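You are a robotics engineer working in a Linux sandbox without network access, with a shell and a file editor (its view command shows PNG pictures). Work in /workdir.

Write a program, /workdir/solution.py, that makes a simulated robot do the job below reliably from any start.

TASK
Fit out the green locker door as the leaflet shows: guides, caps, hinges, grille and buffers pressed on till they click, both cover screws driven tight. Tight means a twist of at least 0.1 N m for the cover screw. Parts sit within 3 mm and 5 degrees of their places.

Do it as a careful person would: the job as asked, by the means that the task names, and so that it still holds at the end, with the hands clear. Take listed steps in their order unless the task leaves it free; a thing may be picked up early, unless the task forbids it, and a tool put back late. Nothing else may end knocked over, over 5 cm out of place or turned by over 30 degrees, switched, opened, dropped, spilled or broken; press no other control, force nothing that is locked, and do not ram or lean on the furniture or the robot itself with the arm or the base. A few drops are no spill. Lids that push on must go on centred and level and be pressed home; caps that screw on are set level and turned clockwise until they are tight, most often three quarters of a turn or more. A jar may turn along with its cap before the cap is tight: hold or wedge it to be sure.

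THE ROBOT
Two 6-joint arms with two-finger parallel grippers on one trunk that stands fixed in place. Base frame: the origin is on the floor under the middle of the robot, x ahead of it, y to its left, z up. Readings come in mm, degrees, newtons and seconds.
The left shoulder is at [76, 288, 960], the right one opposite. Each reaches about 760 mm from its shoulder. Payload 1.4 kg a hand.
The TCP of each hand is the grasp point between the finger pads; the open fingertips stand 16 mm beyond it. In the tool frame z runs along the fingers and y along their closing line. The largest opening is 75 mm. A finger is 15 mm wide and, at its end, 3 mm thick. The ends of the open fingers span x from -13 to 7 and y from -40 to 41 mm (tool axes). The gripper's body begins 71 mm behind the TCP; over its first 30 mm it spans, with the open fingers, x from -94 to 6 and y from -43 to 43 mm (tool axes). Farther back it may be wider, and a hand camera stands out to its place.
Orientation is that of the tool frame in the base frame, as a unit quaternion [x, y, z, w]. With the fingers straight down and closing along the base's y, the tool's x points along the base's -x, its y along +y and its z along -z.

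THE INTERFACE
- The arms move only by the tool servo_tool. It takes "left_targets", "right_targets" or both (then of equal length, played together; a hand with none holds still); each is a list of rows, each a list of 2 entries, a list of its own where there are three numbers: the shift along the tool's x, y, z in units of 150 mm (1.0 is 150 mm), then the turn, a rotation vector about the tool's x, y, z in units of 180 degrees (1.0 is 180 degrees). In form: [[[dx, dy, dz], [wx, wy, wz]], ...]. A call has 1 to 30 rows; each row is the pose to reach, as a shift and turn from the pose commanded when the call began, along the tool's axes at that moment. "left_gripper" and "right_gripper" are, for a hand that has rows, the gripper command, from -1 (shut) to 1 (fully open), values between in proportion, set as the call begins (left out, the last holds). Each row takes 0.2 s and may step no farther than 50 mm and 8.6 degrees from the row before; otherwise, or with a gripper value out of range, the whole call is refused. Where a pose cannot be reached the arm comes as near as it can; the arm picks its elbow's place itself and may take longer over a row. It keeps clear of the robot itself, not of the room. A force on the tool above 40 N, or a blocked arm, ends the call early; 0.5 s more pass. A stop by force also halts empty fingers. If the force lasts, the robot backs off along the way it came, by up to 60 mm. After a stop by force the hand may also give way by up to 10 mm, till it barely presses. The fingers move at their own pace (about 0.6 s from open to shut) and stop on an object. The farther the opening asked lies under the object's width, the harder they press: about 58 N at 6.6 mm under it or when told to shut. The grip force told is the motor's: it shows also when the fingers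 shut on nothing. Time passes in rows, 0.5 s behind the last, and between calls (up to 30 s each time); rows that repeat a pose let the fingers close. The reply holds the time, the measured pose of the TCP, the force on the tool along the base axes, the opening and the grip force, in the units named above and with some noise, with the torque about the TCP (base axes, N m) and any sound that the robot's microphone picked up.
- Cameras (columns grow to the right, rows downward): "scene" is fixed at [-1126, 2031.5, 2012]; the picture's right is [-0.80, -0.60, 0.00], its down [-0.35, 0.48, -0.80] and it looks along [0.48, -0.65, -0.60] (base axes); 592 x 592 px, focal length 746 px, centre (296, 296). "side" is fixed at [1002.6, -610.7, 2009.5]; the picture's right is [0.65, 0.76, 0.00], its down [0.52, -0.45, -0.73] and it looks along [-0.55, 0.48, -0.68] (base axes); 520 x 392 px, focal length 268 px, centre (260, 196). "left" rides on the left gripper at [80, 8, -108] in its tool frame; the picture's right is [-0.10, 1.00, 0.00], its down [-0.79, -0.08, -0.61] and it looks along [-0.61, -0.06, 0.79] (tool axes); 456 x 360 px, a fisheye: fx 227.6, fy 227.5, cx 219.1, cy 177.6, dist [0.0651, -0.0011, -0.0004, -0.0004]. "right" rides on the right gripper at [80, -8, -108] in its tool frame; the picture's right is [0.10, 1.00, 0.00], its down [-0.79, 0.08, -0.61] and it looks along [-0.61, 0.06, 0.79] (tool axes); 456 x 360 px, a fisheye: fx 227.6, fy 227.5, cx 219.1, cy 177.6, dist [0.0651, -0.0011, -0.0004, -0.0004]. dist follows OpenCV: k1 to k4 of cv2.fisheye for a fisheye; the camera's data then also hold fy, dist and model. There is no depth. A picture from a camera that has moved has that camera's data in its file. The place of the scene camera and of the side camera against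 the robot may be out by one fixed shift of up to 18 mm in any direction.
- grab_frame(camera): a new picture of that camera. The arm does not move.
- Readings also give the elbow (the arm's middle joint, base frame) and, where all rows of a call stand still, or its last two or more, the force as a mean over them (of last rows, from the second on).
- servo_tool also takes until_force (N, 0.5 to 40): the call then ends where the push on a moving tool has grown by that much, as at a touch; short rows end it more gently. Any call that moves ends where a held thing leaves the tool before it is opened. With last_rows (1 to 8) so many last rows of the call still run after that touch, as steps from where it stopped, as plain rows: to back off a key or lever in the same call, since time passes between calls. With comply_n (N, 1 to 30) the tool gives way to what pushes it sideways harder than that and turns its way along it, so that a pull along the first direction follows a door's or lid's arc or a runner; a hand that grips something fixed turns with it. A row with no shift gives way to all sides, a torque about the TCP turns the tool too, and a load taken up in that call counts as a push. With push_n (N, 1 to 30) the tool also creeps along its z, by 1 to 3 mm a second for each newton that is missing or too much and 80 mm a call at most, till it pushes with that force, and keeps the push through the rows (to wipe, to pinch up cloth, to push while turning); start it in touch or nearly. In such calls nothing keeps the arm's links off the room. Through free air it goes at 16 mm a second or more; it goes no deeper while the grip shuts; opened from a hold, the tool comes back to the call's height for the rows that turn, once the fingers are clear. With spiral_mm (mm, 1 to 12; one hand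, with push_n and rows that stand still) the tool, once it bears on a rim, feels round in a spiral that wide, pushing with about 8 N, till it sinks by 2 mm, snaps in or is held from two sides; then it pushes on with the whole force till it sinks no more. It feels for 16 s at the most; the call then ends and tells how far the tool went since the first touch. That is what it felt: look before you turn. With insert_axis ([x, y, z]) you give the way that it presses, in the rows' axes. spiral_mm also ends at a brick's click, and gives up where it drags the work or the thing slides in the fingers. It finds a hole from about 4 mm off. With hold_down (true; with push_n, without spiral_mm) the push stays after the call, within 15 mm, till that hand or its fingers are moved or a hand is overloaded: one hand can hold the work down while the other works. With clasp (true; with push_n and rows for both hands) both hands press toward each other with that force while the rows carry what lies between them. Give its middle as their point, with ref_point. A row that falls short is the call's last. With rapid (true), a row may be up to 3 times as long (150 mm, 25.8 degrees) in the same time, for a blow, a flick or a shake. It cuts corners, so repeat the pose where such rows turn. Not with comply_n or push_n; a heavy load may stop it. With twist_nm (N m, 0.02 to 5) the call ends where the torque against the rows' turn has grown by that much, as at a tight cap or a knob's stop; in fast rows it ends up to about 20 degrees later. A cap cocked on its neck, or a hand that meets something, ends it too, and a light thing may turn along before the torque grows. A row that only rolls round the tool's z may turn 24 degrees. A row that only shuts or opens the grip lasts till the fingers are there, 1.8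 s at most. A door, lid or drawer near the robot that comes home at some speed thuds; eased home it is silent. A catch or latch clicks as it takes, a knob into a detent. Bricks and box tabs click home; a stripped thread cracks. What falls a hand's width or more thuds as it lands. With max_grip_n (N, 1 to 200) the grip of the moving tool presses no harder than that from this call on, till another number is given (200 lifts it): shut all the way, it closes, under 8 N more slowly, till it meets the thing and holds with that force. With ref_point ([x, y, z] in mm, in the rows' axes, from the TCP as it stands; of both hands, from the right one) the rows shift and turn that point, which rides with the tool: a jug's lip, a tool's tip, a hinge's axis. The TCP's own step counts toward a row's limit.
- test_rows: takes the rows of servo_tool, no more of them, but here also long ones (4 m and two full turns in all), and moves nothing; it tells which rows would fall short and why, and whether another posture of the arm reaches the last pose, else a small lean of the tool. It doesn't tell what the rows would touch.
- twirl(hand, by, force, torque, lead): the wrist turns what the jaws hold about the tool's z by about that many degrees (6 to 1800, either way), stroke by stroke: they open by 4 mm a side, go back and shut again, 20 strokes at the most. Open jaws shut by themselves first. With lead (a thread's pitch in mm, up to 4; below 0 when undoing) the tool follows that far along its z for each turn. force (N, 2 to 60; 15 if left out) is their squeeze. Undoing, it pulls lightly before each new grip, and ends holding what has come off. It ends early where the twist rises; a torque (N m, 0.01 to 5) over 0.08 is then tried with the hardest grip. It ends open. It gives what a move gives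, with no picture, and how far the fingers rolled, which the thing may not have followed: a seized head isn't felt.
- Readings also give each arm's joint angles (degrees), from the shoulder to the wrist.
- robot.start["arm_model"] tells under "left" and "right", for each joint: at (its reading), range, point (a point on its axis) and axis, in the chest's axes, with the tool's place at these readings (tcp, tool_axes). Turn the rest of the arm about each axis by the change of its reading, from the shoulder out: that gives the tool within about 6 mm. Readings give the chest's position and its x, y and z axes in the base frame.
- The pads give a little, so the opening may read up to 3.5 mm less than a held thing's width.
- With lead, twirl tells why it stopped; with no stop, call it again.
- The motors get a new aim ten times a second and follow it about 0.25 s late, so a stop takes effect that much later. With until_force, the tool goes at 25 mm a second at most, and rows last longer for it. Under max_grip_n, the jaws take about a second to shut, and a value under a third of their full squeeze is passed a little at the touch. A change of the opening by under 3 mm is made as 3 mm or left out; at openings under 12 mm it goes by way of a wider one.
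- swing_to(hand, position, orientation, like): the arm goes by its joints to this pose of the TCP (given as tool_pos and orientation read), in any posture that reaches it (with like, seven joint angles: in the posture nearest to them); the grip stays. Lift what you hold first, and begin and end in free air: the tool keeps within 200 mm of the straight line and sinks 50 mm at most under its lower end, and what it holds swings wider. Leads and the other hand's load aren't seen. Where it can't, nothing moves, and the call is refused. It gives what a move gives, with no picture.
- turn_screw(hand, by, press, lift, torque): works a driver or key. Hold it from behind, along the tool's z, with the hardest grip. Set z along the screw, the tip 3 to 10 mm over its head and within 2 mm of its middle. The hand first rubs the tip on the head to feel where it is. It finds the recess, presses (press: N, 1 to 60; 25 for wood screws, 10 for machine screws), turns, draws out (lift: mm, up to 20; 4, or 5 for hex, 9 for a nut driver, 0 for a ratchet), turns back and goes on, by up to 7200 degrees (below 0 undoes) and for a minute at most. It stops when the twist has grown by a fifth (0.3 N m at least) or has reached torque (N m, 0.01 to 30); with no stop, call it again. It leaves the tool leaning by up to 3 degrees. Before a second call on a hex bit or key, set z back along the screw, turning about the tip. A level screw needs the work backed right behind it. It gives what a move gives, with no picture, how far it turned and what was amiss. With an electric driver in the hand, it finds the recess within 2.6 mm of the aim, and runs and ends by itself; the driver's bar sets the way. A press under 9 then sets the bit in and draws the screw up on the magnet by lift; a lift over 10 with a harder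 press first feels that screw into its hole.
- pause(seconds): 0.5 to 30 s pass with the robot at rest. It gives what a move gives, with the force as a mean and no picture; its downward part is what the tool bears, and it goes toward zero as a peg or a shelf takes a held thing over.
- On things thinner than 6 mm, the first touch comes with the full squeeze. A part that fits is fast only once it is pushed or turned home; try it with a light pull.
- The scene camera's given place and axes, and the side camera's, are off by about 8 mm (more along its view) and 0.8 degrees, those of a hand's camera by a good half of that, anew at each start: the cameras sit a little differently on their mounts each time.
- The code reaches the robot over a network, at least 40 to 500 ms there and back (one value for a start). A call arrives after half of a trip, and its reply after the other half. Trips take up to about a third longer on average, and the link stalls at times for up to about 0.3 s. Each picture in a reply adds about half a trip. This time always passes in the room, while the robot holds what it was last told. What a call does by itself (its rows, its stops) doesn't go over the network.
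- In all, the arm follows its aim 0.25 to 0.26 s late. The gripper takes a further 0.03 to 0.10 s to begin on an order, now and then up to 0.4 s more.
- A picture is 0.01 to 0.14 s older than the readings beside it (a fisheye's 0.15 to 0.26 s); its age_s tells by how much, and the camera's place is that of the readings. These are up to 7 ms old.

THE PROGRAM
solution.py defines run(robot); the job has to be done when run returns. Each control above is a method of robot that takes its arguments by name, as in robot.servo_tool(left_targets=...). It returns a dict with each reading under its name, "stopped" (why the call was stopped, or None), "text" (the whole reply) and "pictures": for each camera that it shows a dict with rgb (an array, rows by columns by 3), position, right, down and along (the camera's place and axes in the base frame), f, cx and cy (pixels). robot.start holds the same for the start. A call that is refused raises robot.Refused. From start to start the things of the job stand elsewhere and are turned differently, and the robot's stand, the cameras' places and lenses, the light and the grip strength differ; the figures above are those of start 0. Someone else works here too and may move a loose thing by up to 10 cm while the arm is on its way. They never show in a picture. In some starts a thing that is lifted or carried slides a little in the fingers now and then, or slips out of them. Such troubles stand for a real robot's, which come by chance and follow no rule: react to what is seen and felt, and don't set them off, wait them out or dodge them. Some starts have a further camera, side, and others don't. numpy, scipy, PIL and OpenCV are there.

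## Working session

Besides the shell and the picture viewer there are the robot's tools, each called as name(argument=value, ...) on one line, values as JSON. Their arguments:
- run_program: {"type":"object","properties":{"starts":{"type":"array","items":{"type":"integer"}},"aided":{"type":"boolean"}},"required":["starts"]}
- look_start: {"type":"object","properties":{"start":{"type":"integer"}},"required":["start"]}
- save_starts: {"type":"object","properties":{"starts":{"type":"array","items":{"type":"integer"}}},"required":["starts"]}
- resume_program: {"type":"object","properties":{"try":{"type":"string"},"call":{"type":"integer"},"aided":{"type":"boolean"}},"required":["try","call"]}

Start 0 reads:
time_s: 0.0
left_tool_pos: [323.4, 83.1, 967.0]
left_orientation: [0.006, 1.0, -0.005, 0.001]
left_contact_force: [-0.1, 0.1, 0.6]
left_ft_torque: [-0.03, -0.01, -0.02]
left_finger_gap: 74.9
left_grip_force: 0.0
left_joint angles: [35.1, 22.8, 0.0, 80.0, 76.7, 89.5, 34.4]
left_elbow: [160.1, 229.9, 1203.1]
right_tool_pos: [249.1, -474.1, 967.3]
right_orientation: [0.003, 1.0, -0.002, -0.001]
right_contact_force: [0.1, -0.6, 0.0]
right_ft_torque: [-0.02, -0.03, -0.03]
right_finger_gap: 74.9
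right_grip_force: 0.1
right_joint angles: [-36.7, 4.2, 0.0, 103.1, 72.6, 90.2, -36.3]
right_elbow: [91.1, -323.1, 1223.0]
chest position: [0.0, -0.1, 960.0]
chest axes: [[1.0, -0.0002, 0.0], [0.0002, 1.0, 0.0], [0.0, 0.0, 1.0]]
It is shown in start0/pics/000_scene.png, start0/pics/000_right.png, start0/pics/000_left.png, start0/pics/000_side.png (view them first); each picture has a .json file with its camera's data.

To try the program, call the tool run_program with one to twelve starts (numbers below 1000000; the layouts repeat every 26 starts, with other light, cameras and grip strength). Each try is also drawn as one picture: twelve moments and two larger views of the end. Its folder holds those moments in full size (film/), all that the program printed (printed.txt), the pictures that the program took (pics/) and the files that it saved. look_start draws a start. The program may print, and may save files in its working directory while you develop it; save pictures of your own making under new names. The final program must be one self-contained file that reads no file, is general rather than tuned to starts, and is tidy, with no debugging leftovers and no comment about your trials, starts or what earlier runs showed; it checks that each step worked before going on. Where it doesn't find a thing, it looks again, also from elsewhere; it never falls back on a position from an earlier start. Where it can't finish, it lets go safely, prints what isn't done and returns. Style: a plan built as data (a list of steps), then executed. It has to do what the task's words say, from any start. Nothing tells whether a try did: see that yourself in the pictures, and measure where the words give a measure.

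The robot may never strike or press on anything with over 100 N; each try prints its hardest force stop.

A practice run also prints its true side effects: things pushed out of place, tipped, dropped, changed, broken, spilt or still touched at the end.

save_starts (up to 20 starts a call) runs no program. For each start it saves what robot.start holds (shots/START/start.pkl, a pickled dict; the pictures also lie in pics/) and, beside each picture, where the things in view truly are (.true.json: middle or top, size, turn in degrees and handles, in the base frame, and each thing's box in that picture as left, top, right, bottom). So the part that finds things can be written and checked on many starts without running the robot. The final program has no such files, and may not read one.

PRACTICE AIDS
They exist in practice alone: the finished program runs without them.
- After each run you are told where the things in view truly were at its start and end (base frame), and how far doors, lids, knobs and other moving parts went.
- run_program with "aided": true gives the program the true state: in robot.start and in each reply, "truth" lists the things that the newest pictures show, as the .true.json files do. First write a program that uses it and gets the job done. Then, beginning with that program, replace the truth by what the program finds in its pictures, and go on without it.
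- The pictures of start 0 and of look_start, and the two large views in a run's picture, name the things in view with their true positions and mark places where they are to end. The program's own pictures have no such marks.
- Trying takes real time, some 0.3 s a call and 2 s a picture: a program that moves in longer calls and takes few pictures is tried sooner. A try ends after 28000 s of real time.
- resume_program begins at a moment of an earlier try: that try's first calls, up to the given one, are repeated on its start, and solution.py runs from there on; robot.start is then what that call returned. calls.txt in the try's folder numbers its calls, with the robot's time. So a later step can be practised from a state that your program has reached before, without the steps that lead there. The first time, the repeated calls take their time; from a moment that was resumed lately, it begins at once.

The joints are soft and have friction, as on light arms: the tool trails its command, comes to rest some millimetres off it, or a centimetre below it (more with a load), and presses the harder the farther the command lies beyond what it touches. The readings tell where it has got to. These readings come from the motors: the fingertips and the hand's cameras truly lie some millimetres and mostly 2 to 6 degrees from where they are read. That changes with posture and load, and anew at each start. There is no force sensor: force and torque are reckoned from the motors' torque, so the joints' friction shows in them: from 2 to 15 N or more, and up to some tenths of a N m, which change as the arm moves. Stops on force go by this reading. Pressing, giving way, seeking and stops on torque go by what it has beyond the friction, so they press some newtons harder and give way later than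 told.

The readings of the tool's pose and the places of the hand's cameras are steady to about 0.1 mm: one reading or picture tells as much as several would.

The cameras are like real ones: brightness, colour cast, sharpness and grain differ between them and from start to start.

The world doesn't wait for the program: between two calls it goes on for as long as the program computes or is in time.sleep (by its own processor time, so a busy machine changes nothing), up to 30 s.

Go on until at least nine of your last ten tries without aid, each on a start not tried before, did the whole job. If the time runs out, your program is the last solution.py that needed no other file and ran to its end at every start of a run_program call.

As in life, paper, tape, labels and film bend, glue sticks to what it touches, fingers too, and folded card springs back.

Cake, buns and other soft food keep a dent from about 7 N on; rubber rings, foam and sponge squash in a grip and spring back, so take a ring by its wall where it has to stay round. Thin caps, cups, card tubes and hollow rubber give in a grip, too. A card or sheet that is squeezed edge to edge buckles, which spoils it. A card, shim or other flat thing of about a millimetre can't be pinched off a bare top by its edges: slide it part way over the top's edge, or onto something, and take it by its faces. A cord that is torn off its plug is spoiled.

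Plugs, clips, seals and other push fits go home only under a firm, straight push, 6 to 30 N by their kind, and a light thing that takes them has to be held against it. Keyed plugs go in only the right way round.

```bash
cd /workdir; ls -laR . | head -50; for f in start0/pics/*.json; do echo $f; cat $f; echo; done; nproc; free -g; python3 -c "import cv2, scipy, numpy; print(cv2.__version__, scipy.__version__, numpy.__version__)"
```

```text
.:
total 16
drwxr-xr-x  4 agent agent 4096 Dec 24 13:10 .
drwxr-xr-x 22 root  root  4096 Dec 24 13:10 ..
drwxr-xr-x  2 agent agent 4096 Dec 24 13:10 pics
drwxr-xr-x  3 agent agent 4096 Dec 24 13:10 start0

./pics:
total 8
drwxr-xr-x 2 agent agent 4096 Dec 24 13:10 .
drwxr-xr-x 4 agent agent 4096 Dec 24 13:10 ..

./start0:
total 12
drwxr-xr-x 3 agent agent 4096 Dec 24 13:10 .
drwxr-xr-x 4 agent agent 4096 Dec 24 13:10 ..
drwxr-xr-x 2 agent agent 4096 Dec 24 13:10 pics

./start0/pics:
total 1308
drwxr-xr-x 2 agent agent   4096 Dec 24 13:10 .
drwxr-xr-x 3 agent agent   4096 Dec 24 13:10 ..
-rw-r--r-- 1 agent agent    274 Jan  1  1970 000_left.json
-rw-r--r-- 1 agent agent 231838 Jan  1  1970 000_left.png
-rw-r--r-- 1 agent agent    272 Jan  1  1970 000_right.json
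-rw-r--r-- 1 agent agent 254625 Jan  1  1970 000_right.png
-rw-r--r-- 1 agent agent    200 Jan  1  1970 000_scene.json
-rw-r--r-- 1 agent agent 527989 Jan  1  1970 000_scene.png
-rw-r--r-- 1 agent agent    196 Jan  1  1970 000_side.json
-rw-r--r-- 1 agent agent 293664 Jan  1  1970 000_side.png
start0/pics/000_left.json
{"position": [243.3, 93.4, 1074.3], "right": [0.1094, 0.994, -0.0098], "down": [0.7841, -0.0803, 0.6154], "along": [0.6109, -0.0749, -0.7881], "f": 227.6, "cx": 219.1, "cy": 177.6, "fy": 227.5, "dist": [0.0651, -0.0011, -0.0004, -0.0004], "model": "fisheye", "age_s": 0.207}
start0/pics/000_right.json
{"position": [169.3, -482.0, 1075.6], "right": [-0.09, 0.9959, -0.0028], "down": [0.7878, 0.073, 0.6116], "along": [0.6092, 0.0529, -0.7912], "f": 227.6, "cx": 219.1, "cy": 177.6, "fy": 227.5, "dist": [0.0651, -0.0011, -0.0004, -0.0004], "model": "fisheye", "age_s": 0.17}
start0/pics/000_scene.json
{"position": [-1126.0, 2031.5, 2012.0], "right": [-0.8037, -0.5951, 0.0], "down": [-0.3547, 0.4791, -0.8029], "along": [0.4778, -0.6453, -0.5961], "f": 746.2, "cx": 296.0, "cy": 296.0, "age_s": 0.043}
start0/pics/000_side.json
{"position": [1002.6, -610.7, 2009.5], "right": [0.6532, 0.7572, 0.0], "down": [0.518, -0.4468, -0.7294], "along": [-0.5523, 0.4764, -0.6841], "f": 268.1, "cx": 260.0, "cy": 196.0, "age_s": 0.037}
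2
               total        used        free      shared  buff/cache   available
Mem:               3           0           3           0           0           3
Swap:              0           0           0
4.12.0 1.16.1 2.3.5
```

View /workdir/start0/pics/000_scene.png

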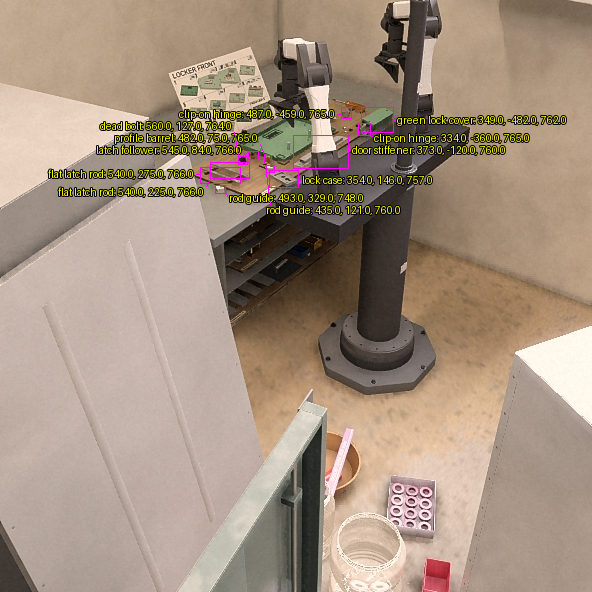

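View /workdir/start0/pics/000_right.png

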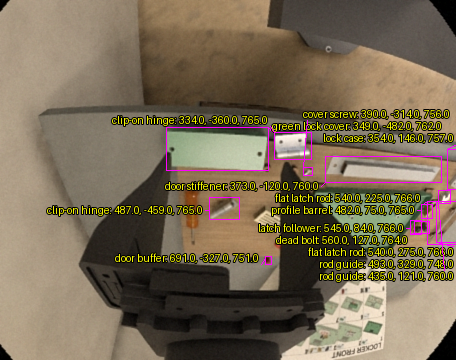

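View /workdir/start0/pics/000_left.png

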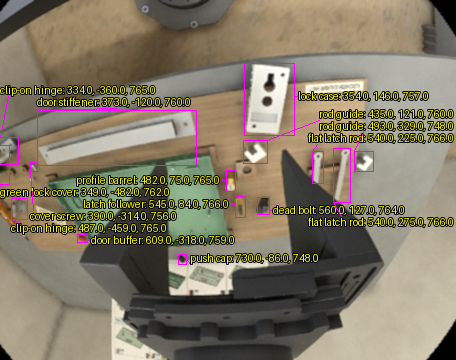

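View /workdir/start0/pics/000_side.png

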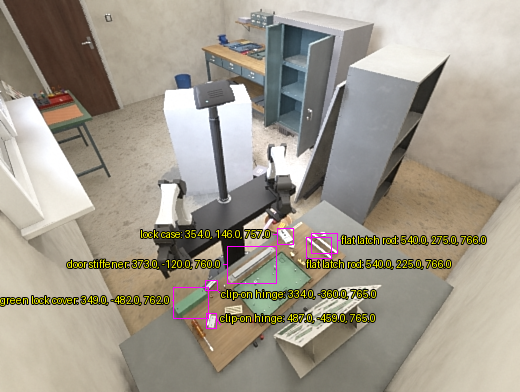

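save_starts(starts=[0,1,2,3,4,5,6,7,8,9,10,11,12,13,14,15,16,17,18,19])

```text
shots/0: start.pkl, pics/000_scene.true.json, pics/000_right.true.json, pics/000_left.true.json, pics/000_side.true.json
shots/1: start.pkl, pics/000_scene.true.json, pics/000_right.true.json, pics/000_left.true.json, pics/000_side.true.json
shots/2: start.pkl, pics/000_scene.true.json, pics/000_right.true.json, pics/000_left.true.json, pics/000_side.true.json
shots/3: start.pkl, pics/000_scene.true.json, pics/000_right.true.json, pics/000_left.true.json, pics/000_side.true.json
shots/4: start.pkl, pics/000_scene.true.json, pics/000_right.true.json, pics/000_left.true.json, pics/000_side.true.json
shots/5: start.pkl, pics/000_scene.true.json, pics/000_right.true.json, pics/000_left.true.json, pics/000_side.true.json
shots/6: start.pkl, pics/000_scene.true.json, pics/000_right.true.json, pics/000_left.true.json, pics/000_side.true.json
shots/7: start.pkl, pics/000_scene.true.json, pics/000_right.true.json, pics/000_left.true.json, pics/000_side.true.json
shots/8: start.pkl, pics/000_scene.true.json, pics/000_right.true.json, pics/000_left.true.json, pics/000_side.true.json
shots/9: start.pkl, pics/000_scene.true.json, pics/000_right.true.json, pics/000_left.true.json, pics/000_side.true.json
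shots/10: start.pkl, pics/000_scene.true.json, pics/000_right.true.json, pics/000_left.true.json, pics/000_side.true.json
shots/11: start.pkl, pics/000_scene.true.json, pics/000_right.true.json, pics/000_left.true.json, pics/000_side.true.json
shots/12: start.pkl, pics/000_scene.true.json, pics/000_right.true.json, pics/000_left.true.json, pics/000_side.true.json
shots/13: start.pkl, pics/000_scene.true.json, pics/000_right.true.json, pics/000_left.true.json, pics/000_side.true.json
shots/14: start.pkl, pics/000_scene.true.json, pics/000_right.true.json, pics/000_left.true.json, pics/000_side.true.json
shots/15: start.pkl, pics/000_scene.true.json, pics/000_right.true.json, pics/000_left.true.json, pics/000_side.true.json
shots/16: start.pkl, pics/000_scene.true.json, pics/000_right.true.json, pics/000_left.true.json, pics/000_side.true.json
shots/17: start.pkl, pics/000_scene.true.json, pics/000_right.true.json, pics/000_left.true.json, pics/000_side.true.json
shots/18: start.pkl, pics/000_scene.true.json, pics/000_right.true.json, pics/000_left.true.json, pics/000_side.true.json
shots/19: start.pkl, pics/000_scene.true.json, pics/000_right.true.json, pics/000_left.true.json, pics/000_side.true.json
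```

look_start(start=1)

```text
time_s: 0.0
left_tool_pos: [327.3, 223.7, 966.3]
left_orientation: [0.004, 1.0, 0.002, 0.003]
left_contact_force: [-1.1, 0.5, -1.6]
left_ft_torque: [0.05, -0.01, 0.01]
left_finger_gap: 74.9
left_grip_force: 0.2
left_joint angles: [14.0, 10.3, 0.0, 96.4, 73.0, 90.3, 13.5]
left_elbow: [125.0, 284.0, 1220.0]
right_tool_pos: [295.9, -397.8, 965.2]
right_orientation: [0.005, 1.0, -0.003, -0.005]
right_contact_force: [0.7, -1.6, -0.2]
right_ft_torque: [-0.01, 0.02, 0.01]
right_finger_gap: 74.9
right_grip_force: 0.1
right_joint angles: [-19.1, 5.9, 0.0, 101.9, 72.7, 90.5, -18.5]
right_elbow: [104.1, -314.9, 1223.0]
chest position: [0.0, -0.1, 960.0]
chest axes: [[1.0, -0.0002, 0.0], [0.0002, 1.0, 0.0], [0.0, 0.0, 1.0]]
pictures: runs/002_start1/pics/000_scene.png, runs/002_start1/pics/000_right.png, runs/002_start1/pics/000_left.png, runs/002_start1/pics/000_side.png
```

```bash
cd /workdir; ls -R shots/0; for f in shots/0/pics/*.true.json; do echo $f; cat $f; echo; done; python3 -c "
import pickle
d=pickle.load(open('shots/0/start.pkl','rb'))
for k,v in d.items():
    if k=='pictures':
        for c,p in v.items(): print(c,{a:(b.shape if hasattr(b,'shape') and a=='rgb' else b) for a,b in p.items()})
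    else: print(k,v)
"
```

```text
shots/0:
pics
start.pkl

shots/0/pics:
000_left.json
000_left.png
000_left.true.json
000_right.json
000_right.png
000_right.true.json
000_scene.json
000_scene.png
000_scene.true.json
000_side.json
000_side.png
000_side.true.json
shots/0/pics/000_left.true.json
{"time_s": 0.0, "things": [{"name": "lock case", "centre": [354.0, 146.0, 757.0], "size": [100.0, 50.0, 10.0], "yaw": -13.0, "tilt": 0, "foot_top_z": [752.0, 762.0], "box": [244, 63, 294, 135]}, {"name": "latch follower", "centre": [545.0, 84.0, 766.0], "size": [15.0, 42.0, 28.0], "yaw": -88.0, "tilt": 0, "foot_top_z": [752.0, 780.0], "box": [235, 196, 245, 217]}, {"name": "profile barrel", "centre": [482.0, 75.0, 765.0], "size": [26.0, 15.0, 26.0], "yaw": -8.0, "tilt": 0, "foot_top_z": [752.0, 778.0], "box": [226, 170, 235, 191]}, {"name": "dead bolt", "centre": [560.0, 127.0, 764.0], "size": [14.0, 38.0, 24.0], "yaw": -110.0, "tilt": 0, "foot_top_z": [752.0, 776.0], "box": [257, 197, 269, 214]}, {"name": "flat latch rod", "centre": [540.0, 225.0, 766.0], "size": [185.0, 14.0, 4.0], "yaw": 0.0, "tilt": 0, "foot_top_z": [764.0, 768.0], "box": [312, 151, 323, 183]}, {"name": "flat latch rod", "centre": [540.0, 275.0, 766.0], "size": [185.0, 14.0, 4.0], "yaw": 0.0, "tilt": 0, "foot_top_z": [764.0, 768.0], "box": [333, 148, 350, 202]}, {"name": "green lock cover", "centre": [349.0, -482.0, 762.0], "size": [153.0, 56.0, 33.0], "yaw": -90.0, "tilt": 13, "foot_top_z": [740.0, 784.0], "box": [-40, 145, 9, 184]}, {"name": "door stiffener", "centre": [373.0, -120.0, 760.0], "size": [308.0, 40.0, 16.0], "yaw": -90.0, "tilt": 0, "foot_top_z": [752.0, 768.0], "box": [37, 110, 196, 165]}, {"name": "rod guide", "centre": [493.0, 329.0, 748.0], "size": [16.0, 26.0, 26.0], "yaw": 72.0, "tilt": 90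, "foot_top_z": [740.0, 756.0], "box": [354, 151, 373, 171]}, {"name": "push cap", "centre": [730.0, -86.0, 748.0], "size": [16.0, 16.0, 19.0], "yaw": 99.0, "tilt": 89, "foot_top_z": [737.0, 759.0], "box": [178, 254, 186, 264]}, {"name": "door buffer", "centre": [691.0, -327.0, 751.0], "size": [14.0, 14.0, 22.0], "yaw": -7.0, "tilt": 0, "foot_top_z": [740.0, 762.0]}, {"name": "clip-on hinge", "centre": [334.0, -360.0, 765.0], "size": [58.0, 31.0, 26.0], "yaw": -80.0, "tilt": 0, "foot_top_z": [752.0, 778.0], "box": [-2, 137, 18, 164]}, {"name": "cover screw", "centre": [390.0, -314.0, 756.0], "size": [11.0, 11.0, 18.0], "yaw": -70.0, "tilt": 78, "foot_top_z": [748.0, 765.0], "box": [30, 162, 37, 171]}, {"name": "rod guide", "centre": [435.0, 121.0, 760.0], "size": [16.0, 26.0, 26.0], "yaw": 31.0, "tilt": 90, "foot_top_z": [752.0, 768.0], "box": [243, 140, 267, 163]}, {"name": "door buffer", "centre": [609.0, -318.0, 759.0], "size": [14.0, 14.0, 22.0], "yaw": 138.0, "tilt": 90, "foot_top_z": [751.0, 767.0], "box": [77, 234, 87, 242]}, {"name": "clip-on hinge", "centre": [487.0, -459.0, 765.0], "size": [58.0, 31.0, 26.0], "yaw": 134.0, "tilt": 0, "foot_top_z": [752.0, 778.0], "box": [11, 198, 27, 219]}]}
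shots/0/pics/000_right.true.json
{"time_s": 0.0, "things": [{"name": "lock case", "centre": [354.0, 146.0, 757.0], "size": [100.0, 50.0, 10.0], "yaw": -13.0, "tilt": 0, "foot_top_z": [752.0, 762.0], "box": [447, 149, 481, 189]}, {"name": "latch follower", "centre": [545.0, 84.0, 766.0], "size": [15.0, 42.0, 28.0], "yaw": -88.0, "tilt": 0, "foot_top_z": [752.0, 780.0], "box": [410, 220, 421, 234]}, {"name": "profile barrel", "centre": [482.0, 75.0, 765.0], "size": [26.0, 15.0, 26.0], "yaw": -8.0, "tilt": 0, "foot_top_z": [752.0, 778.0], "box": [421, 204, 432, 218]}, {"name": "dead bolt", "centre": [560.0, 127.0, 764.0], "size": [14.0, 38.0, 24.0], "yaw": -110.0, "tilt": 0, "foot_top_z": [752.0, 776.0], "box": [414, 221, 429, 233]}, {"name": "flat latch rod", "centre": [540.0, 225.0, 766.0], "size": [185.0, 14.0, 4.0], "yaw": 0.0, "tilt": 0, "foot_top_z": [764.0, 768.0], "box": [427, 201, 463, 244]}, {"name": "flat latch rod", "centre": [540.0, 275.0, 766.0], "size": [185.0, 14.0, 4.0], "yaw": 0.0, "tilt": 0, "foot_top_z": [764.0, 768.0], "box": [436, 201, 471, 242]}, {"name": "green lock cover", "centre": [349.0, -482.0, 762.0], "size": [153.0, 56.0, 33.0], "yaw": -90.0, "tilt": 13, "foot_top_z": [740.0, 784.0], "box": [166, 127, 268, 170]}, {"name": "door stiffener", "centre": [373.0, -120.0, 760.0], "size": [308.0, 40.0, 16.0], "yaw": -90.0, "tilt": 0, "foot_top_z": [752.0, 768.0], "box": [325, 156, 441, 182]}, {"name": "rod guide", "centre": [493.0, 329.0, 748.0], "size": [16.0, 26.0, 26.0], "yaw": 72.0, "tilt": 90, "foot_top_z": [740.0, 756.0], "box": [464, 204, 472, 214]}, {"name": "push cap", "centre": [730.0, -86.0, 748.0], "size": [16.0, 16.0, 19.0], "yaw": 99.0, "tilt": 89, "foot_top_z": [737.0, 759.0]}, {"name": "door buffer", "centre": [691.0, -327.0, 751.0], "size":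 [14.0, 14.0, 22.0], "yaw": -7.0, "tilt": 0, "foot_top_z": [740.0, 762.0], "box": [265, 256, 271, 264]}, {"name": "clip-on hinge", "centre": [334.0, -360.0, 765.0], "size": [58.0, 31.0, 26.0], "yaw": -80.0, "tilt": 0, "foot_top_z": [752.0, 778.0], "box": [274, 132, 311, 159]}, {"name": "cover screw", "centre": [390.0, -314.0, 756.0], "size": [11.0, 11.0, 18.0], "yaw": -70.0, "tilt": 78, "foot_top_z": [748.0, 765.0], "box": [303, 167, 312, 175]}, {"name": "rod guide", "centre": [435.0, 121.0, 760.0], "size": [16.0, 26.0, 26.0], "yaw": 31.0, "tilt": 90, "foot_top_z": [752.0, 768.0], "box": [438, 190, 450, 203]}, {"name": "door buffer", "centre": [609.0, -318.0, 759.0], "size": [14.0, 14.0, 22.0], "yaw": 138.0, "tilt": 90, "foot_top_z": [751.0, 767.0]}, {"name": "clip-on hinge", "centre": [487.0, -459.0, 765.0], "size": [58.0, 31.0, 26.0], "yaw": 134.0, "tilt": 0, "foot_top_z": [752.0, 778.0], "box": [209, 197, 239, 219]}]}
shots/0/pics/000_scene.true.json
{"time_s": 0.0, "things": [{"name": "lock case", "centre": [354.0, 146.0, 757.0], "size": [100.0, 50.0, 10.0], "yaw": -13.0, "tilt": 0, "foot_top_z": [752.0, 762.0], "box": [269, 170, 298, 187]}, {"name": "latch follower", "centre": [545.0, 84.0, 766.0], "size": [15.0, 42.0, 28.0], "yaw": -88.0, "tilt": 0, "foot_top_z": [752.0, 780.0], "box": [248, 151, 258, 159]}, {"name": "profile barrel", "centre": [482.0, 75.0, 765.0], "size": [26.0, 15.0, 26.0], "yaw": -8.0, "tilt": 0, "foot_top_z": [752.0, 778.0], "box": [264, 155, 271, 163]}, {"name": "dead bolt", "centre": [560.0, 127.0, 764.0], "size": [14.0, 38.0, 24.0], "yaw": -110.0, "tilt": 0, "foot_top_z": [752.0, 776.0], "box": [238, 156, 247, 164]}, {"name": "flat latch rod", "centre": [540.0, 225.0, 766.0], "size": [185.0, 14.0, 4.0], "yaw": 0.0, "tilt": 0, "foot_top_z":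 [764.0, 768.0], "box": [210, 162, 249, 178]}, {"name": "flat latch rod", "centre": [540.0, 275.0, 766.0], "size": [185.0, 14.0, 4.0], "yaw": 0.0, "tilt": 0, "foot_top_z": [764.0, 768.0], "box": [200, 167, 240, 183]}, {"name": "green lock cover", "centre": [349.0, -482.0, 762.0], "size": [153.0, 56.0, 33.0], "yaw": -90.0, "tilt": 13, "foot_top_z": [740.0, 784.0], "box": [361, 107, 393, 132]}, {"name": "door stiffener", "centre": [373.0, -120.0, 760.0], "size": [308.0, 40.0, 16.0], "yaw": -90.0, "tilt": 0, "foot_top_z": [752.0, 768.0], "box": [293, 135, 348, 168]}, {"name": "rod guide", "centre": [493.0, 329.0, 748.0], "size": [16.0, 26.0, 26.0], "yaw": 72.0, "tilt": 90, "foot_top_z": [740.0, 756.0], "box": [215, 185, 225, 193]}, {"name": "push cap", "centre": [730.0, -86.0, 748.0], "size": [16.0, 16.0, 19.0], "yaw": 99.0, "tilt": 89, "foot_top_z": [737.0, 759.0]}, {"name": "door buffer", "centre": [691.0, -327.0, 751.0], "size": [14.0, 14.0, 22.0], "yaw": -7.0, "tilt": 0, "foot_top_z": [740.0, 762.0]}, {"name": "clip-on hinge", "centre": [334.0, -360.0, 765.0], "size": [58.0, 31.0, 26.0], "yaw": -80.0, "tilt": 0, "foot_top_z": [752.0, 778.0], "box": [358, 123, 370, 135]}, {"name": "cover screw", "centre": [390.0, -314.0, 756.0], "size": [11.0, 11.0, 18.0], "yaw": -70.0, "tilt": 78, "foot_top_z": [748.0, 765.0]}, {"name": "rod guide", "centre": [435.0, 121.0, 760.0], "size": [16.0, 26.0, 26.0], "yaw": 31.0, "tilt": 90, "foot_top_z": [752.0, 768.0], "box": [266, 165, 274, 172]}, {"name": "door buffer", "centre": [609.0, -318.0, 759.0], "size": [14.0, 14.0, 22.0], "yaw": 138.0, "tilt": 90, "foot_top_z": [751.0, 767.0]}, {"name": "clip-on hinge", "centre": [487.0, -459.0, 765.0], "size": [58.0, 31.0, 26.0], "yaw": 134.0, "tilt": 0, "foot_top_z": [752.0, 778.0], "box": [341,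 107, 351, 118]}]}
shots/0/pics/000_side.true.json
{"time_s": 0.0, "things": [{"name": "lock case", "centre": [354.0, 146.0, 757.0], "size": [100.0, 50.0, 10.0], "yaw": -13.0, "tilt": 0, "foot_top_z": [752.0, 762.0], "box": [277, 228, 293, 244]}, {"name": "latch follower", "centre": [545.0, 84.0, 766.0], "size": [15.0, 42.0, 28.0], "yaw": -88.0, "tilt": 0, "foot_top_z": [752.0, 780.0]}, {"name": "profile barrel", "centre": [482.0, 75.0, 765.0], "size": [26.0, 15.0, 26.0], "yaw": -8.0, "tilt": 0, "foot_top_z": [752.0, 778.0]}, {"name": "dead bolt", "centre": [560.0, 127.0, 764.0], "size": [14.0, 38.0, 24.0], "yaw": -110.0, "tilt": 0, "foot_top_z": [752.0, 776.0]}, {"name": "flat latch rod", "centre": [540.0, 225.0, 766.0], "size": [185.0, 14.0, 4.0], "yaw": 0.0, "tilt": 0, "foot_top_z": [764.0, 768.0], "box": [306, 237, 331, 258]}, {"name": "flat latch rod", "centre": [540.0, 275.0, 766.0], "size": [185.0, 14.0, 4.0], "yaw": 0.0, "tilt": 0, "foot_top_z": [764.0, 768.0], "box": [311, 233, 337, 253]}, {"name": "green lock cover", "centre": [349.0, -482.0, 762.0], "size": [153.0, 56.0, 33.0], "yaw": -90.0, "tilt": 13, "foot_top_z": [740.0, 784.0], "box": [173, 287, 208, 318]}, {"name": "door stiffener", "centre": [373.0, -120.0, 760.0], "size": [308.0, 40.0, 16.0], "yaw": -90.0, "tilt": 0, "foot_top_z": [752.0, 768.0], "box": [227, 246, 276, 283]}, {"name": "rod guide", "centre": [493.0, 329.0, 748.0], "size": [16.0, 26.0, 26.0], "yaw": 72.0, "tilt": 90, "foot_top_z": [740.0, 756.0]}, {"name": "push cap", "centre": [730.0, -86.0, 748.0], "size": [16.0, 16.0, 19.0], "yaw": 99.0, "tilt": 89, "foot_top_z": [737.0, 759.0]}, {"name": "door buffer", "centre": [691.0, -327.0, 751.0], "size": [14.0, 14.0, 22.0], "yaw": -7.0, "tilt": 0, "foot_top_z": [740.0, 762.0]}, {"name": "clip-on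 hinge", "centre": [334.0, -360.0, 765.0], "size": [58.0, 31.0, 26.0], "yaw": -80.0, "tilt": 0, "foot_top_z": [752.0, 778.0], "box": [205, 280, 217, 290]}, {"name": "cover screw", "centre": [390.0, -314.0, 756.0], "size": [11.0, 11.0, 18.0], "yaw": -70.0, "tilt": 78, "foot_top_z": [748.0, 765.0]}, {"name": "rod guide", "centre": [435.0, 121.0, 760.0], "size": [16.0, 26.0, 26.0], "yaw": 31.0, "tilt": 90, "foot_top_z": [752.0, 768.0]}, {"name": "door buffer", "centre": [609.0, -318.0, 759.0], "size": [14.0, 14.0, 22.0], "yaw": 138.0, "tilt": 90, "foot_top_z": [751.0, 767.0]}, {"name": "clip-on hinge", "centre": [487.0, -459.0, 765.0], "size": [58.0, 31.0, 26.0], "yaw": 134.0, "tilt": 0, "foot_top_z": [752.0, 778.0], "box": [206, 313, 216, 328]}]}
stopped None
text time_s: 0.0
left_tool_pos: [323.4, 83.1, 967.0]
left_orientation: [0.006, 1.0, -0.005, 0.001]
left_contact_force: [-0.1, 0.1, 0.6]
left_ft_torque: [-0.03, -0.01, -0.02]
left_finger_gap: 74.9
left_grip_force: 0.0
left_joint angles: [35.1, 22.8, 0.0, 80.0, 76.7, 89.5, 34.4]
left_elbow: [160.1, 229.9, 1203.1]
right_tool_pos: [249.1, -474.1, 967.3]
right_orientation: [0.003, 1.0, -0.002, -0.001]
right_contact_force: [0.1, -0.6, 0.0]
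right_ft_torque: [-0.02, -0.03, -0.03]
right_finger_gap: 74.9
right_grip_force: 0.1
right_joint angles: [-36.7, 4.2, 0.0, 103.1, 72.6, 90.2, -36.3]
right_elbow: [91.1, -323.1, 1223.0]
chest position: [0.0, -0.1, 960.0]
chest axes: [[1.0, -0.0002, 0.0], [0.0002, 1.0, 0.0], [0.0, 0.0, 1.0]]
time_s 0.0
left_tool_pos [323.4, 83.1, 967.0]
left_orientation [0.006, 1.0, -0.005, 0.001]
left_contact_force [-0.1, 0.1, 0.6]
left_ft_torque [-0.03, -0.01, -0.02]
left_finger_gap 74.9
left_grip_force 0.0
left_joint angles [35.1, 22.8, 0.0, 80.0, 76.7, 89.5, 34.4]
left_elbow [160.1, 229.9, 1203.1]
right_tool_pos [249.1, -474.1, 967.3]
right_orientation [0.003, 1.0, -0.002, -0.001]
right_contact_force [0.1, -0.6, 0.0]
right_ft_torque [-0.02, -0.03, -0.03]
right_finger_gap 74.9
right_grip_force 0.1
right_joint angles [-36.7, 4.2, 0.0, 103.1, 72.6, 90.2, -36.3]
right_elbow [91.1, -323.1, 1223.0]
chest position [0.0, -0.1, 960.0]
chest axes [[1.0, -0.0002, 0.0], [0.0002, 1.0, 0.0], [0.0, 0.0, 1.0]]
scene {'position': array([-1126. ,  2031.5,  2012. ]), 'right': array([-0.8037, -0.5951,  0.    ]), 'down': array([-0.3547,  0.4791, -0.8029]), 'along': array([ 0.4778, -0.6453, -0.5961]), 'f': 746.2, 'cx': 296.0, 'cy': 296.0, 'age_s': 0.043, 'rgb': (592, 592, 3)}
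right {'position': array([ 169.3, -482. , 1075.6]), 'right': array([-0.09  ,  0.9959, -0.0028]), 'down': array([0.7878, 0.073 , 0.6116]), 'along': array([ 0.6092,  0.0529, -0.7912]), 'f': 227.6, 'cx': 219.1, 'cy': 177.6, 'fy': 227.5, 'dist': array([ 0.0651, -0.0011, -0.0004, -0.0004]), 'model': 'fisheye', 'age_s': 0.17, 'rgb': (360, 456, 3)}
left {'position': array([ 243.3,   93.4, 1074.3]), 'right': array([ 0.1094,  0.994 , -0.0098]), 'down': array([ 0.7841, -0.0803,  0.6154]), 'along': array([ 0.6109, -0.0749, -0.7881]), 'f': 227.6, 'cx': 219.1, 'cy': 177.6, 'fy': 227.5, 'dist': array([ 0.0651, -0.0011, -0.0004, -0.0004]), 'model': 'fisheye', 'age_s': 0.207, 'rgb': (360, 456, 3)}
side {'position': array([1002.6, -610.7, 2009.5]), 'right': array([0.6532, 0.7572, 0.    ]), 'down': array([ 0.518 , -0.4468, -0.7294]), 'along': array([-0.5523,  0.4764, -0.6841]), 'f': 268.1, 'cx': 260.0, 'cy': 196.0, 'age_s': 0.037, 'rgb': (392, 520, 3)}
arm_model {'left': {'at': [35.06, 22.83, 0.0, 80.05, 76.67, 89.54, 34.41], 'range': [[-148.0, 173.0], [-88.0, 118.0], [0.0, 0.0], [2.0, 175.0], [-88.0, 88.0], [2.0, 178.0], [-118.0, 118.0]], 'point': [[60.0, 300.0, -40.9], [76.4, 288.5, 0.0], [76.4, 288.5, 0.0], [160.2, 229.7, 243.3], [366.6, 84.8, 247.2], [399.4, 61.7, 173.6], [367.2, 84.0, 137.9]], 'axis': [[0.0, 0.0, -1.0], [0.5745, 0.8185, 0.0], [0.0, 0.0, 0.0], [0.5745, 0.8185, 0.0], [0.5745, 0.8185, 0.0], [0.8185, -0.5745, 0.008], [-0.0019, 0.0112, 0.9999]], 'slides': [False, False, False, False, False, False, False], 'tcp': [323.4, 83.1, 6.9], 'tool_axes': [[-0.9999, 0.0114, -0.002], [0.0114, 0.9999, -0.0111], [0.0019, -0.0112, -0.9999]]}, 'right': {'at': [-36.71, 4.16, 0.0, 103.14, 72.64, 90.21, -36.29], 'range': [[-148.0, 173.0], [-88.0, 118.0], [0.0, 0.0], [2.0, 175.0], [-88.0, 88.0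], [2.0, 178.0], [-118.0, 118.0]], 'point': [[60.0, -300.0, -40.9], [76.0, -311.9, 0.0], [76.0, -311.9, 0.0], [91.4, -323.4, 263.3], [293.2, -473.9, 247.7], [324.9, -497.5, 173.8], [293.2, -474.1, 138.4]], 'axis': [[0.0, 0.0, 1.0], [0.5977, 0.8017, 0.0], [0.0, 0.0, 0.0], [0.5977, 0.8017, 0.0], [0.5977, 0.8017, 0.0], [-0.8017, 0.5977, -0.001], [-0.0014, -0.0036, -1.0]], 'slides': [False, False, False, False, False, False, False], 'tcp': [249.0, -474.2, 7.5], 'tool_axes': [[-1.0, 0.0073, 0.0013], [0.0073, 1.0, -0.0036], [-0.0014, -0.0036, -1.0]]}}
```

save_starts(starts=[20,21,22,23,24,25])

```text
shots/20: start.pkl, pics/000_scene.true.json, pics/000_right.true.json, pics/000_left.true.json, pics/000_side.true.json
shots/21: start.pkl, pics/000_scene.true.json, pics/000_right.true.json, pics/000_left.true.json, pics/000_side.true.json
shots/22: start.pkl, pics/000_scene.true.json, pics/000_right.true.json, pics/000_left.true.json, pics/000_side.true.json
shots/23: start.pkl, pics/000_scene.true.json, pics/000_right.true.json, pics/000_left.true.json, pics/000_side.true.json
shots/24: start.pkl, pics/000_scene.true.json, pics/000_right.true.json, pics/000_left.true.json, pics/000_side.true.json
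shots/25: start.pkl, pics/000_scene.true.json, pics/000_right.true.json, pics/000_left.true.json, pics/000_side.true.json
```

```bash
cd /workdir; mkdir -p dev v; cat > dev/mont.py <<'E'
import sys,cv2,numpy as np
def mont(files,out,cols=2,scale=1.0):
    ims=[cv2.imread(f) if isinstance(f,str) else f for f in files]
    ims=[cv2.resize(i,None,fx=scale,fy=scale,interpolation=cv2.INTER_CUBIC) for i in ims]
    h=max(i.shape[0] for i in ims);w=max(i.shape[1] for i in ims)
    rows=(len(ims)+cols-1)//cols
    M=np.zeros((rows*h,cols*w,3),np.uint8)
    for k,i in enumerate(ims):
        M[(k//cols)*h:(k//cols)*h+i.shape[0],(k%cols)*w:(k%cols)*w+i.shape[1]]=i
    cv2.imwrite(out,M)
if __name__=='__main__':
    mont(sys.argv[4:],sys.argv[1],int(sys.argv[2]),float(sys.argv[3]))
E
python3 dev/mont.py v/a.png 2 2 shots/0/pics/000_right.png shots/0/pics/000_left.png shots/1/pics/000_right.png shots/1/pics/000_left.png
python3 - <<'E'
import json,glob
for s in range(26):
    th={}
    for f in glob.glob(f'shots/{s}/pics/*.true.json'):
        for t in json.load(open(f))['things']:
            th[(t['name'],tuple(t['centre']))]=t
    print('---',s,len(glob.glob(f'shots/{s}/pics/*.true.json')))
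    if s<6:
      for k in sorted(th):
        t=th[k];print('  ',t['name'],t['centre'],t['size'],t['yaw'],t['tilt'],t['foot_top_z'],{a:b for a,b in t.items() if a not in('name','centre','size','yaw','tilt','foot_top_z','box')})
    else: print(sorted(k[0] for k in th))
E
```

```text
--- 0 4
   clip-on hinge [334.0, -360.0, 765.0] [58.0, 31.0, 26.0] -80.0 0 [752.0, 778.0] {}
   clip-on hinge [487.0, -459.0, 765.0] [58.0, 31.0, 26.0] 134.0 0 [752.0, 778.0] {}
   cover screw [390.0, -314.0, 756.0] [11.0, 11.0, 18.0] -70.0 78 [748.0, 765.0] {}
   dead bolt [560.0, 127.0, 764.0] [14.0, 38.0, 24.0] -110.0 0 [752.0, 776.0] {}
   door buffer [609.0, -318.0, 759.0] [14.0, 14.0, 22.0] 138.0 90 [751.0, 767.0] {}
   door buffer [691.0, -327.0, 751.0] [14.0, 14.0, 22.0] -7.0 0 [740.0, 762.0] {}
   door stiffener [373.0, -120.0, 760.0] [308.0, 40.0, 16.0] -90.0 0 [752.0, 768.0] {}
   flat latch rod [540.0, 225.0, 766.0] [185.0, 14.0, 4.0] 0.0 0 [764.0, 768.0] {}
   flat latch rod [540.0, 275.0, 766.0] [185.0, 14.0, 4.0] 0.0 0 [764.0, 768.0] {}
   green lock cover [349.0, -482.0, 762.0] [153.0, 56.0, 33.0] -90.0 13 [740.0, 784.0] {}
   latch follower [545.0, 84.0, 766.0] [15.0, 42.0, 28.0] -88.0 0 [752.0, 780.0] {}
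   lock case [354.0, 146.0, 757.0] [100.0, 50.0, 10.0] -13.0 0 [752.0, 762.0] {}
   profile barrel [482.0, 75.0, 765.0] [26.0, 15.0, 26.0] -8.0 0 [752.0, 778.0] {}
   push cap [730.0, -86.0, 748.0] [16.0, 16.0, 19.0] 99.0 89 [737.0, 759.0] {}
   rod guide [435.0, 121.0, 760.0] [16.0, 26.0, 26.0] 31.0 90 [752.0, 768.0] {}
   rod guide [493.0, 329.0, 748.0] [16.0, 26.0, 26.0] 72.0 90 [740.0, 756.0] {}
--- 1 4
   clip-on hinge [322.0, -182.0, 753.0] [58.0, 31.0, 26.0] -87.0 0 [740.0, 766.0] {}
   clip-on hinge [483.0, -183.0, 765.0] [58.0, 31.0, 26.0] -19.0 0 [752.0, 778.0] {}
   cover screw [367.0, -151.0, 756.0] [11.0, 11.0, 18.0] 109.0 78 [748.0, 765.0] {}
   dead bolt [574.0, 245.0, 764.0] [14.0, 38.0, 24.0] -168.0 0 [752.0, 776.0] {}
   door buffer [618.0, -223.0, 759.0] [14.0, 14.0, 22.0] -121.0 90 [751.0, 767.0] {}
   door buffer [674.0, -260.0, 759.0] [14.0, 14.0, 22.0] 84.0 90 [751.0, 767.0] {}
   door stiffener [373.0, 30.0, 760.0] [308.0, 40.0, 16.0] -90.0 0 [752.0, 768.0] {}
   flat latch rod [540.0, 375.0, 766.0] [185.0, 14.0, 4.0] 0.0 0 [764.0, 768.0] {}
   flat latch rod [540.0, 425.0, 766.0] [185.0, 14.0, 4.0] 0.0 0 [764.0, 768.0] {}
   green lock cover [440.0, -305.0, 768.0] [153.0, 56.0, 33.0] 0.0 0 [752.0, 785.0] {}
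   latch follower [583.0, 472.0, 755.0] [15.0, 42.0, 28.0] -149.0 6 [738.0, 771.0] {}
   lock case [357.0, 257.0, 757.0] [100.0, 50.0, 10.0] -150.0 0 [752.0, 762.0] {}
   profile barrel [455.0, 332.0, 765.0] [26.0, 15.0, 26.0] -161.0 0 [752.0, 778.0] {}
   push cap [580.0, -192.0, 761.0] [16.0, 16.0, 19.0] -90.0 0 [752.0, 771.0] {}
   rod guide [465.0, 482.0, 748.0] [16.0, 26.0, 26.0] 4.0 90 [740.0, 756.0] {}
   rod guide [518.0, 271.0, 760.0] [16.0, 26.0, 26.0] 116.0 90 [752.0, 768.0] {}
--- 2 4
   clip-on hinge [327.0, -365.0, 763.0] [58.0, 31.0, 26.0] 15.0 22 [738.0, 787.0] {}
   cover screw [387.0, -519.0, 756.0] [11.0, 11.0, 18.0] -125.0 78 [748.0, 765.0] {}
   dead bolt [650.0, 114.0, 764.0] [14.0, 38.0, 24.0] 82.0 0 [752.0, 776.0] {}
   door buffer [666.0, -319.0, 759.0] [14.0, 14.0, 22.0] 97.0 90 [751.0, 767.0] {}
   door buffer [667.0, -292.0, 759.0] [14.0, 14.0, 22.0] 172.0 90 [751.0, 767.0] {}
   door stiffener [373.0, -120.0, 760.0] [308.0, 40.0, 16.0] -90.0 0 [752.0, 768.0] {}
   flat latch rod [540.0, 225.0, 766.0] [185.0, 14.0, 4.0] 0.0 0 [764.0, 768.0] {}
   flat latch rod [540.0, 275.0, 766.0] [185.0, 14.0, 4.0] 0.0 0 [764.0, 768.0] {}
   green lock cover [431.0, -386.0, 768.0] [153.0, 56.0, 33.0] -101.0 0 [752.0, 785.0] {}
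   latch follower [348.0, 221.0, 766.0] [15.0, 42.0, 28.0] 169.0 0 [752.0, 780.0] {}
   lock case [380.0, 116.0, 757.0] [100.0, 50.0, 10.0] 85.0 0 [752.0, 762.0] {}
   profile barrel [404.0, 272.0, 765.0] [26.0, 15.0, 26.0] -133.0 0 [752.0, 778.0] {}
   push cap [617.0, -412.0, 761.0] [16.0, 16.0, 19.0] 14.0 0 [752.0, 771.0] {}
   push cap [671.0, -362.0, 761.0] [16.0, 16.0, 19.0] -127.0 0 [752.0, 771.0] {}
   rod guide [399.0, 218.0, 760.0] [16.0, 26.0, 26.0] -114.0 90 [752.0, 768.0] {}
   rod guide [623.0, 327.0, 754.0] [16.0, 26.0, 26.0] 53.0 90 [740.0, 767.0] {}
--- 3 4
   clip-on hinge [628.0, -350.0, 765.0] [58.0, 31.0, 26.0] 108.0 0 [752.0, 778.0] {}
   cover screw [433.0, -214.0, 756.0] [11.0, 11.0, 18.0] -90.0 78 [748.0, 765.0] {}
   dead bolt [575.0, 212.0, 764.0] [14.0, 38.0, 24.0] 146.0 0 [752.0, 776.0] {}
   door buffer [587.0, -212.0, 759.0] [14.0, 14.0, 22.0] 96.0 90 [751.0, 767.0] {}
   door buffer [656.0, -243.0, 759.0] [14.0, 14.0, 22.0] 110.0 90 [751.0, 767.0] {}
   door stiffener [373.0, -20.0, 760.0] [308.0, 40.0, 16.0] -90.0 0 [752.0, 768.0] {}
   flat latch rod [540.0, 325.0, 766.0] [185.0, 14.0, 4.0] 0.0 0 [764.0, 768.0] {}
   flat latch rod [540.0, 375.0, 766.0] [185.0, 14.0, 4.0] 0.0 0 [764.0, 768.0] {}
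   green lock cover [351.0, -385.0, 762.0] [153.0, 56.0, 33.0] 89.0 13 [740.0, 784.0] {}
   latch follower [444.0, 250.0, 766.0] [15.0, 42.0, 28.0] -145.0 0 [752.0, 780.0] {}
   lock case [353.0, 212.0, 757.0] [100.0, 50.0, 10.0] -96.0 0 [752.0, 762.0] {}
   profile barrel [387.0, 304.0, 765.0] [26.0, 15.0, 26.0] -77.0 0 [752.0, 778.0] {}
   push cap [673.0, -122.0, 761.0] [16.0, 16.0, 19.0] 91.0 0 [752.0, 771.0] {}
   push cap [730.0, -307.0, 748.0] [16.0, 16.0, 19.0] -91.0 88 [737.0, 759.0] {}
   rod guide [394.0, 364.0, 760.0] [16.0, 26.0, 26.0] -147.0 90 [752.0, 768.0] {}
   rod guide [522.0, 419.0, 754.0] [16.0, 26.0, 26.0] 121.0 90 [740.0, 769.0] {}
--- 4 4
   clip-on hinge [453.0, -365.0, 765.0] [58.0, 31.0, 26.0] -90.0 0 [752.0, 778.0] {}
   cover screw [321.0, -382.0, 744.0] [11.0, 11.0, 18.0] 156.0 78 [736.0, 753.0] {}
   dead bolt [576.0, 138.0, 764.0] [14.0, 38.0, 24.0] -5.0 0 [752.0, 776.0] {}
   door buffer [604.0, -427.0, 759.0] [14.0, 14.0, 22.0] 164.0 90 [752.0, 766.0] {}
   door buffer [675.0, -379.0, 759.0] [14.0, 14.0, 22.0] -24.0 90 [752.0, 766.0] {}
   door stiffener [373.0, -120.0, 760.0] [308.0, 40.0, 16.0] -90.0 0 [752.0, 768.0] {}
   flat latch rod [540.0, 225.0, 766.0] [185.0, 14.0, 4.0] 0.0 0 [764.0, 768.0] {}
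   flat latch rod [540.0, 275.0, 766.0] [185.0, 14.0, 4.0] 0.0 0 [764.0, 768.0] {}
   green lock cover [440.0, -455.0, 768.0] [153.0, 56.0, 33.0] 0.0 0 [752.0, 785.0] {}
   latch follower [322.0, 84.0, 755.0] [15.0, 42.0, 28.0] -127.0 6 [738.0, 771.0] {}
   lock case [367.0, 172.0, 757.0] [100.0, 50.0, 10.0] -54.0 0 [752.0, 762.0] {}
   profile barrel [468.0, 145.0, 765.0] [26.0, 15.0, 26.0] 95.0 0 [752.0, 778.0] {}
   push cap [600.0, -340.0, 761.0] [16.0, 16.0, 19.0] 97.0 0 [752.0, 771.0] {}
   push cap [665.0, -334.0, 761.0] [16.0, 16.0, 19.0] 134.0 0 [752.0, 771.0] {}
   rod guide [540.0, 165.0, 765.0] [16.0, 26.0, 26.0] -90.0 0 [752.0, 778.0] {}
   rod guide [588.0, 324.0, 753.0] [16.0, 26.0, 26.0] 84.0 124 [739.0, 767.0] {}
--- 5 4
   clip-on hinge [403.0, -265.0, 765.0] [58.0, 31.0, 26.0] -90.0 0 [752.0, 778.0] {}
   cover screw [365.0, -288.0, 756.0] [11.0, 11.0, 18.0] 96.0 78 [748.0, 765.0] {}
   dead bolt [616.0, 176.0, 764.0] [14.0, 38.0, 24.0] -96.0 0 [752.0, 776.0] {}
   door buffer [591.0, -259.0, 759.0] [14.0, 14.0, 22.0] -62.0 90 [751.0, 767.0] {}
   door buffer [617.0, -224.0, 759.0] [14.0, 14.0, 22.0] -57.0 90 [751.0, 767.0] {}
   door stiffener [323.0, -20.0, 760.0] [308.0, 40.0, 16.0] -90.0 0 [752.0, 768.0] {}
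   flat latch rod [490.0, 325.0, 766.0] [185.0, 14.0, 4.0] 0.0 0 [764.0, 768.0] {}
   flat latch rod [490.0, 375.0, 766.0] [185.0, 14.0, 4.0] 0.0 0 [764.0, 768.0] {}
   green lock cover [390.0, -355.0, 768.0] [153.0, 56.0, 33.0] 0.0 0 [752.0, 785.0] {}
   latch follower [352.0, 377.0, 766.0] [15.0, 42.0, 28.0] 104.0 0 [752.0, 780.0] {}
   lock case [345.0, 225.0, 757.0] [100.0, 50.0, 10.0] -90.0 0 [752.0, 762.0] {}
   profile barrel [289.0, 185.0, 765.0] [26.0, 15.0, 26.0] -60.0 0 [752.0, 778.0] {}
   push cap [551.0, -331.0, 761.0] [16.0, 16.0, 19.0] -64.0 0 [752.0, 771.0] {}
   push cap [551.0, -296.0, 761.0] [16.0, 16.0, 19.0] 107.0 0 [752.0, 771.0] {}
   rod guide [434.0, 434.0, 753.0] [16.0, 26.0, 26.0] 57.0 0 [740.0, 766.0] {}
   rod guide [478.0, 182.0, 760.0] [16.0, 26.0, 26.0] -31.0 90 [752.0, 768.0] {}
--- 6 4
['clip-on hinge', 'cover screw', 'dead bolt', 'door buffer', 'door buffer', 'door stiffener', 'flat latch rod', 'flat latch rod', 'green lock cover', 'latch follower', 'lock case', 'profile barrel', 'push cap', 'push cap', 'rod guide', 'rod guide']
--- 7 4
['clip-on hinge', 'clip-on hinge', 'dead bolt', 'door buffer', 'door buffer', 'door stiffener', 'flat latch rod', 'flat latch rod', 'green lock cover', 'latch follower', 'lock case', 'profile barrel', 'push cap', 'push cap', 'rod guide', 'rod guide']
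--- 8 4
['clip-on hinge', 'cover screw', 'dead bolt', 'door buffer', 'door buffer', 'door stiffener', 'flat latch rod', 'flat latch rod', 'green lock cover', 'latch follower', 'lock case', 'profile barrel', 'push cap', 'push cap', 'rod guide', 'rod guide']
--- 9 4
['clip-on hinge', 'clip-on hinge', 'cover screw', 'dead bolt', 'door buffer', 'door buffer', 'door stiffener', 'flat latch rod', 'flat latch rod', 'green lock cover', 'latch follower', 'lock case', 'profile barrel', 'push cap', 'rod guide', 'rod guide']
--- 10 4
['clip-on hinge', 'cover screw', 'dead bolt', 'door buffer', 'door buffer', 'door stiffener', 'flat latch rod', 'flat latch rod', 'green lock cover', 'latch follower', 'lock case', 'profile barrel', 'push cap', 'push cap', 'rod guide', 'rod guide']
--- 11 4
['clip-on hinge', 'cover screw', 'dead bolt', 'door buffer', 'door buffer', 'door stiffener', 'flat latch rod', 'flat latch rod', 'green lock cover', 'latch follower', 'lock case', 'profile barrel', 'push cap', 'push cap', 'rod guide', 'rod guide']
--- 12 4
['clip-on hinge', 'cover screw', 'dead bolt', 'door buffer', 'door buffer', 'door stiffener', 'flat latch rod', 'flat latch rod', 'green lock cover', 'latch follower', 'lock case', 'profile barrel', 'push cap', 'push cap', 'rod guide', 'rod guide']
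--- 13 4
['clip-on hinge', 'clip-on hinge', 'dead bolt', 'door buffer', 'door buffer', 'door stiffener', 'flat latch rod', 'flat latch rod', 'green lock cover', 'latch follower', 'lock case', 'profile barrel', 'push cap', 'push cap', 'rod guide', 'rod guide']
--- 14 4
['clip-on hinge', 'cover screw', 'dead bolt', 'door buffer', 'door buffer', 'door stiffener', 'flat latch rod', 'flat latch rod', 'green lock cover', 'latch follower', 'lock case', 'profile barrel', 'push cap', 'push cap', 'rod guide', 'rod guide']
--- 15 4
['clip-on hinge', 'clip-on hinge', 'cover screw', 'dead bolt', 'door buffer', 'door stiffener', 'flat latch rod', 'flat latch rod', 'green lock cover', 'latch follower', 'lock case', 'profile barrel', 'push cap', 'push cap', 'rod guide', 'rod guide']
--- 16 4
['clip-on hinge', 'clip-on hinge', 'cover screw', 'dead bolt', 'door buffer', 'door buffer', 'door stiffener', 'flat latch rod', 'flat latch rod', 'green lock cover', 'latch follower', 'lock case', 'profile barrel', 'push cap', 'rod guide', 'rod guide']
--- 17 4
['clip-on hinge', 'cover screw', 'dead bolt', 'door buffer', 'door buffer', 'door stiffener', 'flat latch rod', 'flat latch rod', 'green lock cover', 'latch follower', 'lock case', 'profile barrel', 'push cap', 'push cap', 'rod guide', 'rod guide']
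--- 18 4
['clip-on hinge', 'clip-on hinge', 'cover screw', 'cover screw', 'dead bolt', 'door stiffener', 'flat latch rod', 'flat latch rod', 'green lock cover', 'latch follower', 'lock case', 'profile barrel', 'push cap', 'push cap', 'rod guide', 'rod guide']
--- 19 4
['clip-on hinge', 'clip-on hinge', 'cover screw', 'cover screw', 'dead bolt', 'door stiffener', 'flat latch rod', 'flat latch rod', 'green lock cover', 'latch follower', 'lock case', 'profile barrel', 'push cap', 'push cap', 'rod guide', 'rod guide']
--- 20 4
['clip-on hinge', 'clip-on hinge', 'cover screw', 'dead bolt', 'door buffer', 'door stiffener', 'flat latch rod', 'flat latch rod', 'green lock cover', 'latch follower', 'lock case', 'profile barrel', 'push cap', 'push cap', 'rod guide', 'rod guide']
--- 21 4
['clip-on hinge', 'clip-on hinge', 'cover screw', 'dead bolt', 'door buffer', 'door stiffener', 'flat latch rod', 'flat latch rod', 'green lock cover', 'latch follower', 'lock case', 'profile barrel', 'push cap', 'push cap', 'rod guide', 'rod guide']
--- 22 4
['clip-on hinge', 'cover screw', 'dead bolt', 'door buffer', 'door buffer', 'door stiffener', 'flat latch rod', 'flat latch rod', 'green lock cover', 'latch follower', 'lock case', 'profile barrel', 'push cap', 'push cap', 'rod guide', 'rod guide']
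--- 23 4
['clip-on hinge', 'clip-on hinge', 'cover screw', 'dead bolt', 'door buffer', 'door buffer', 'door stiffener', 'flat latch rod', 'flat latch rod', 'green lock cover', 'latch follower', 'lock case', 'profile barrel', 'push cap', 'rod guide', 'rod guide']
--- 24 4
['clip-on hinge', 'cover screw', 'dead bolt', 'door buffer', 'door buffer', 'door stiffener', 'flat latch rod', 'flat latch rod', 'green lock cover', 'latch follower', 'lock case', 'profile barrel', 'push cap', 'push cap', 'rod guide', 'rod guide']
--- 25 4
['clip-on hinge', 'cover screw', 'dead bolt', 'door buffer', 'door buffer', 'door stiffener', 'flat latch rod', 'flat latch rod', 'green lock cover', 'latch follower', 'lock case', 'profile barrel', 'push cap', 'push cap', 'rod guide', 'rod guide']
```

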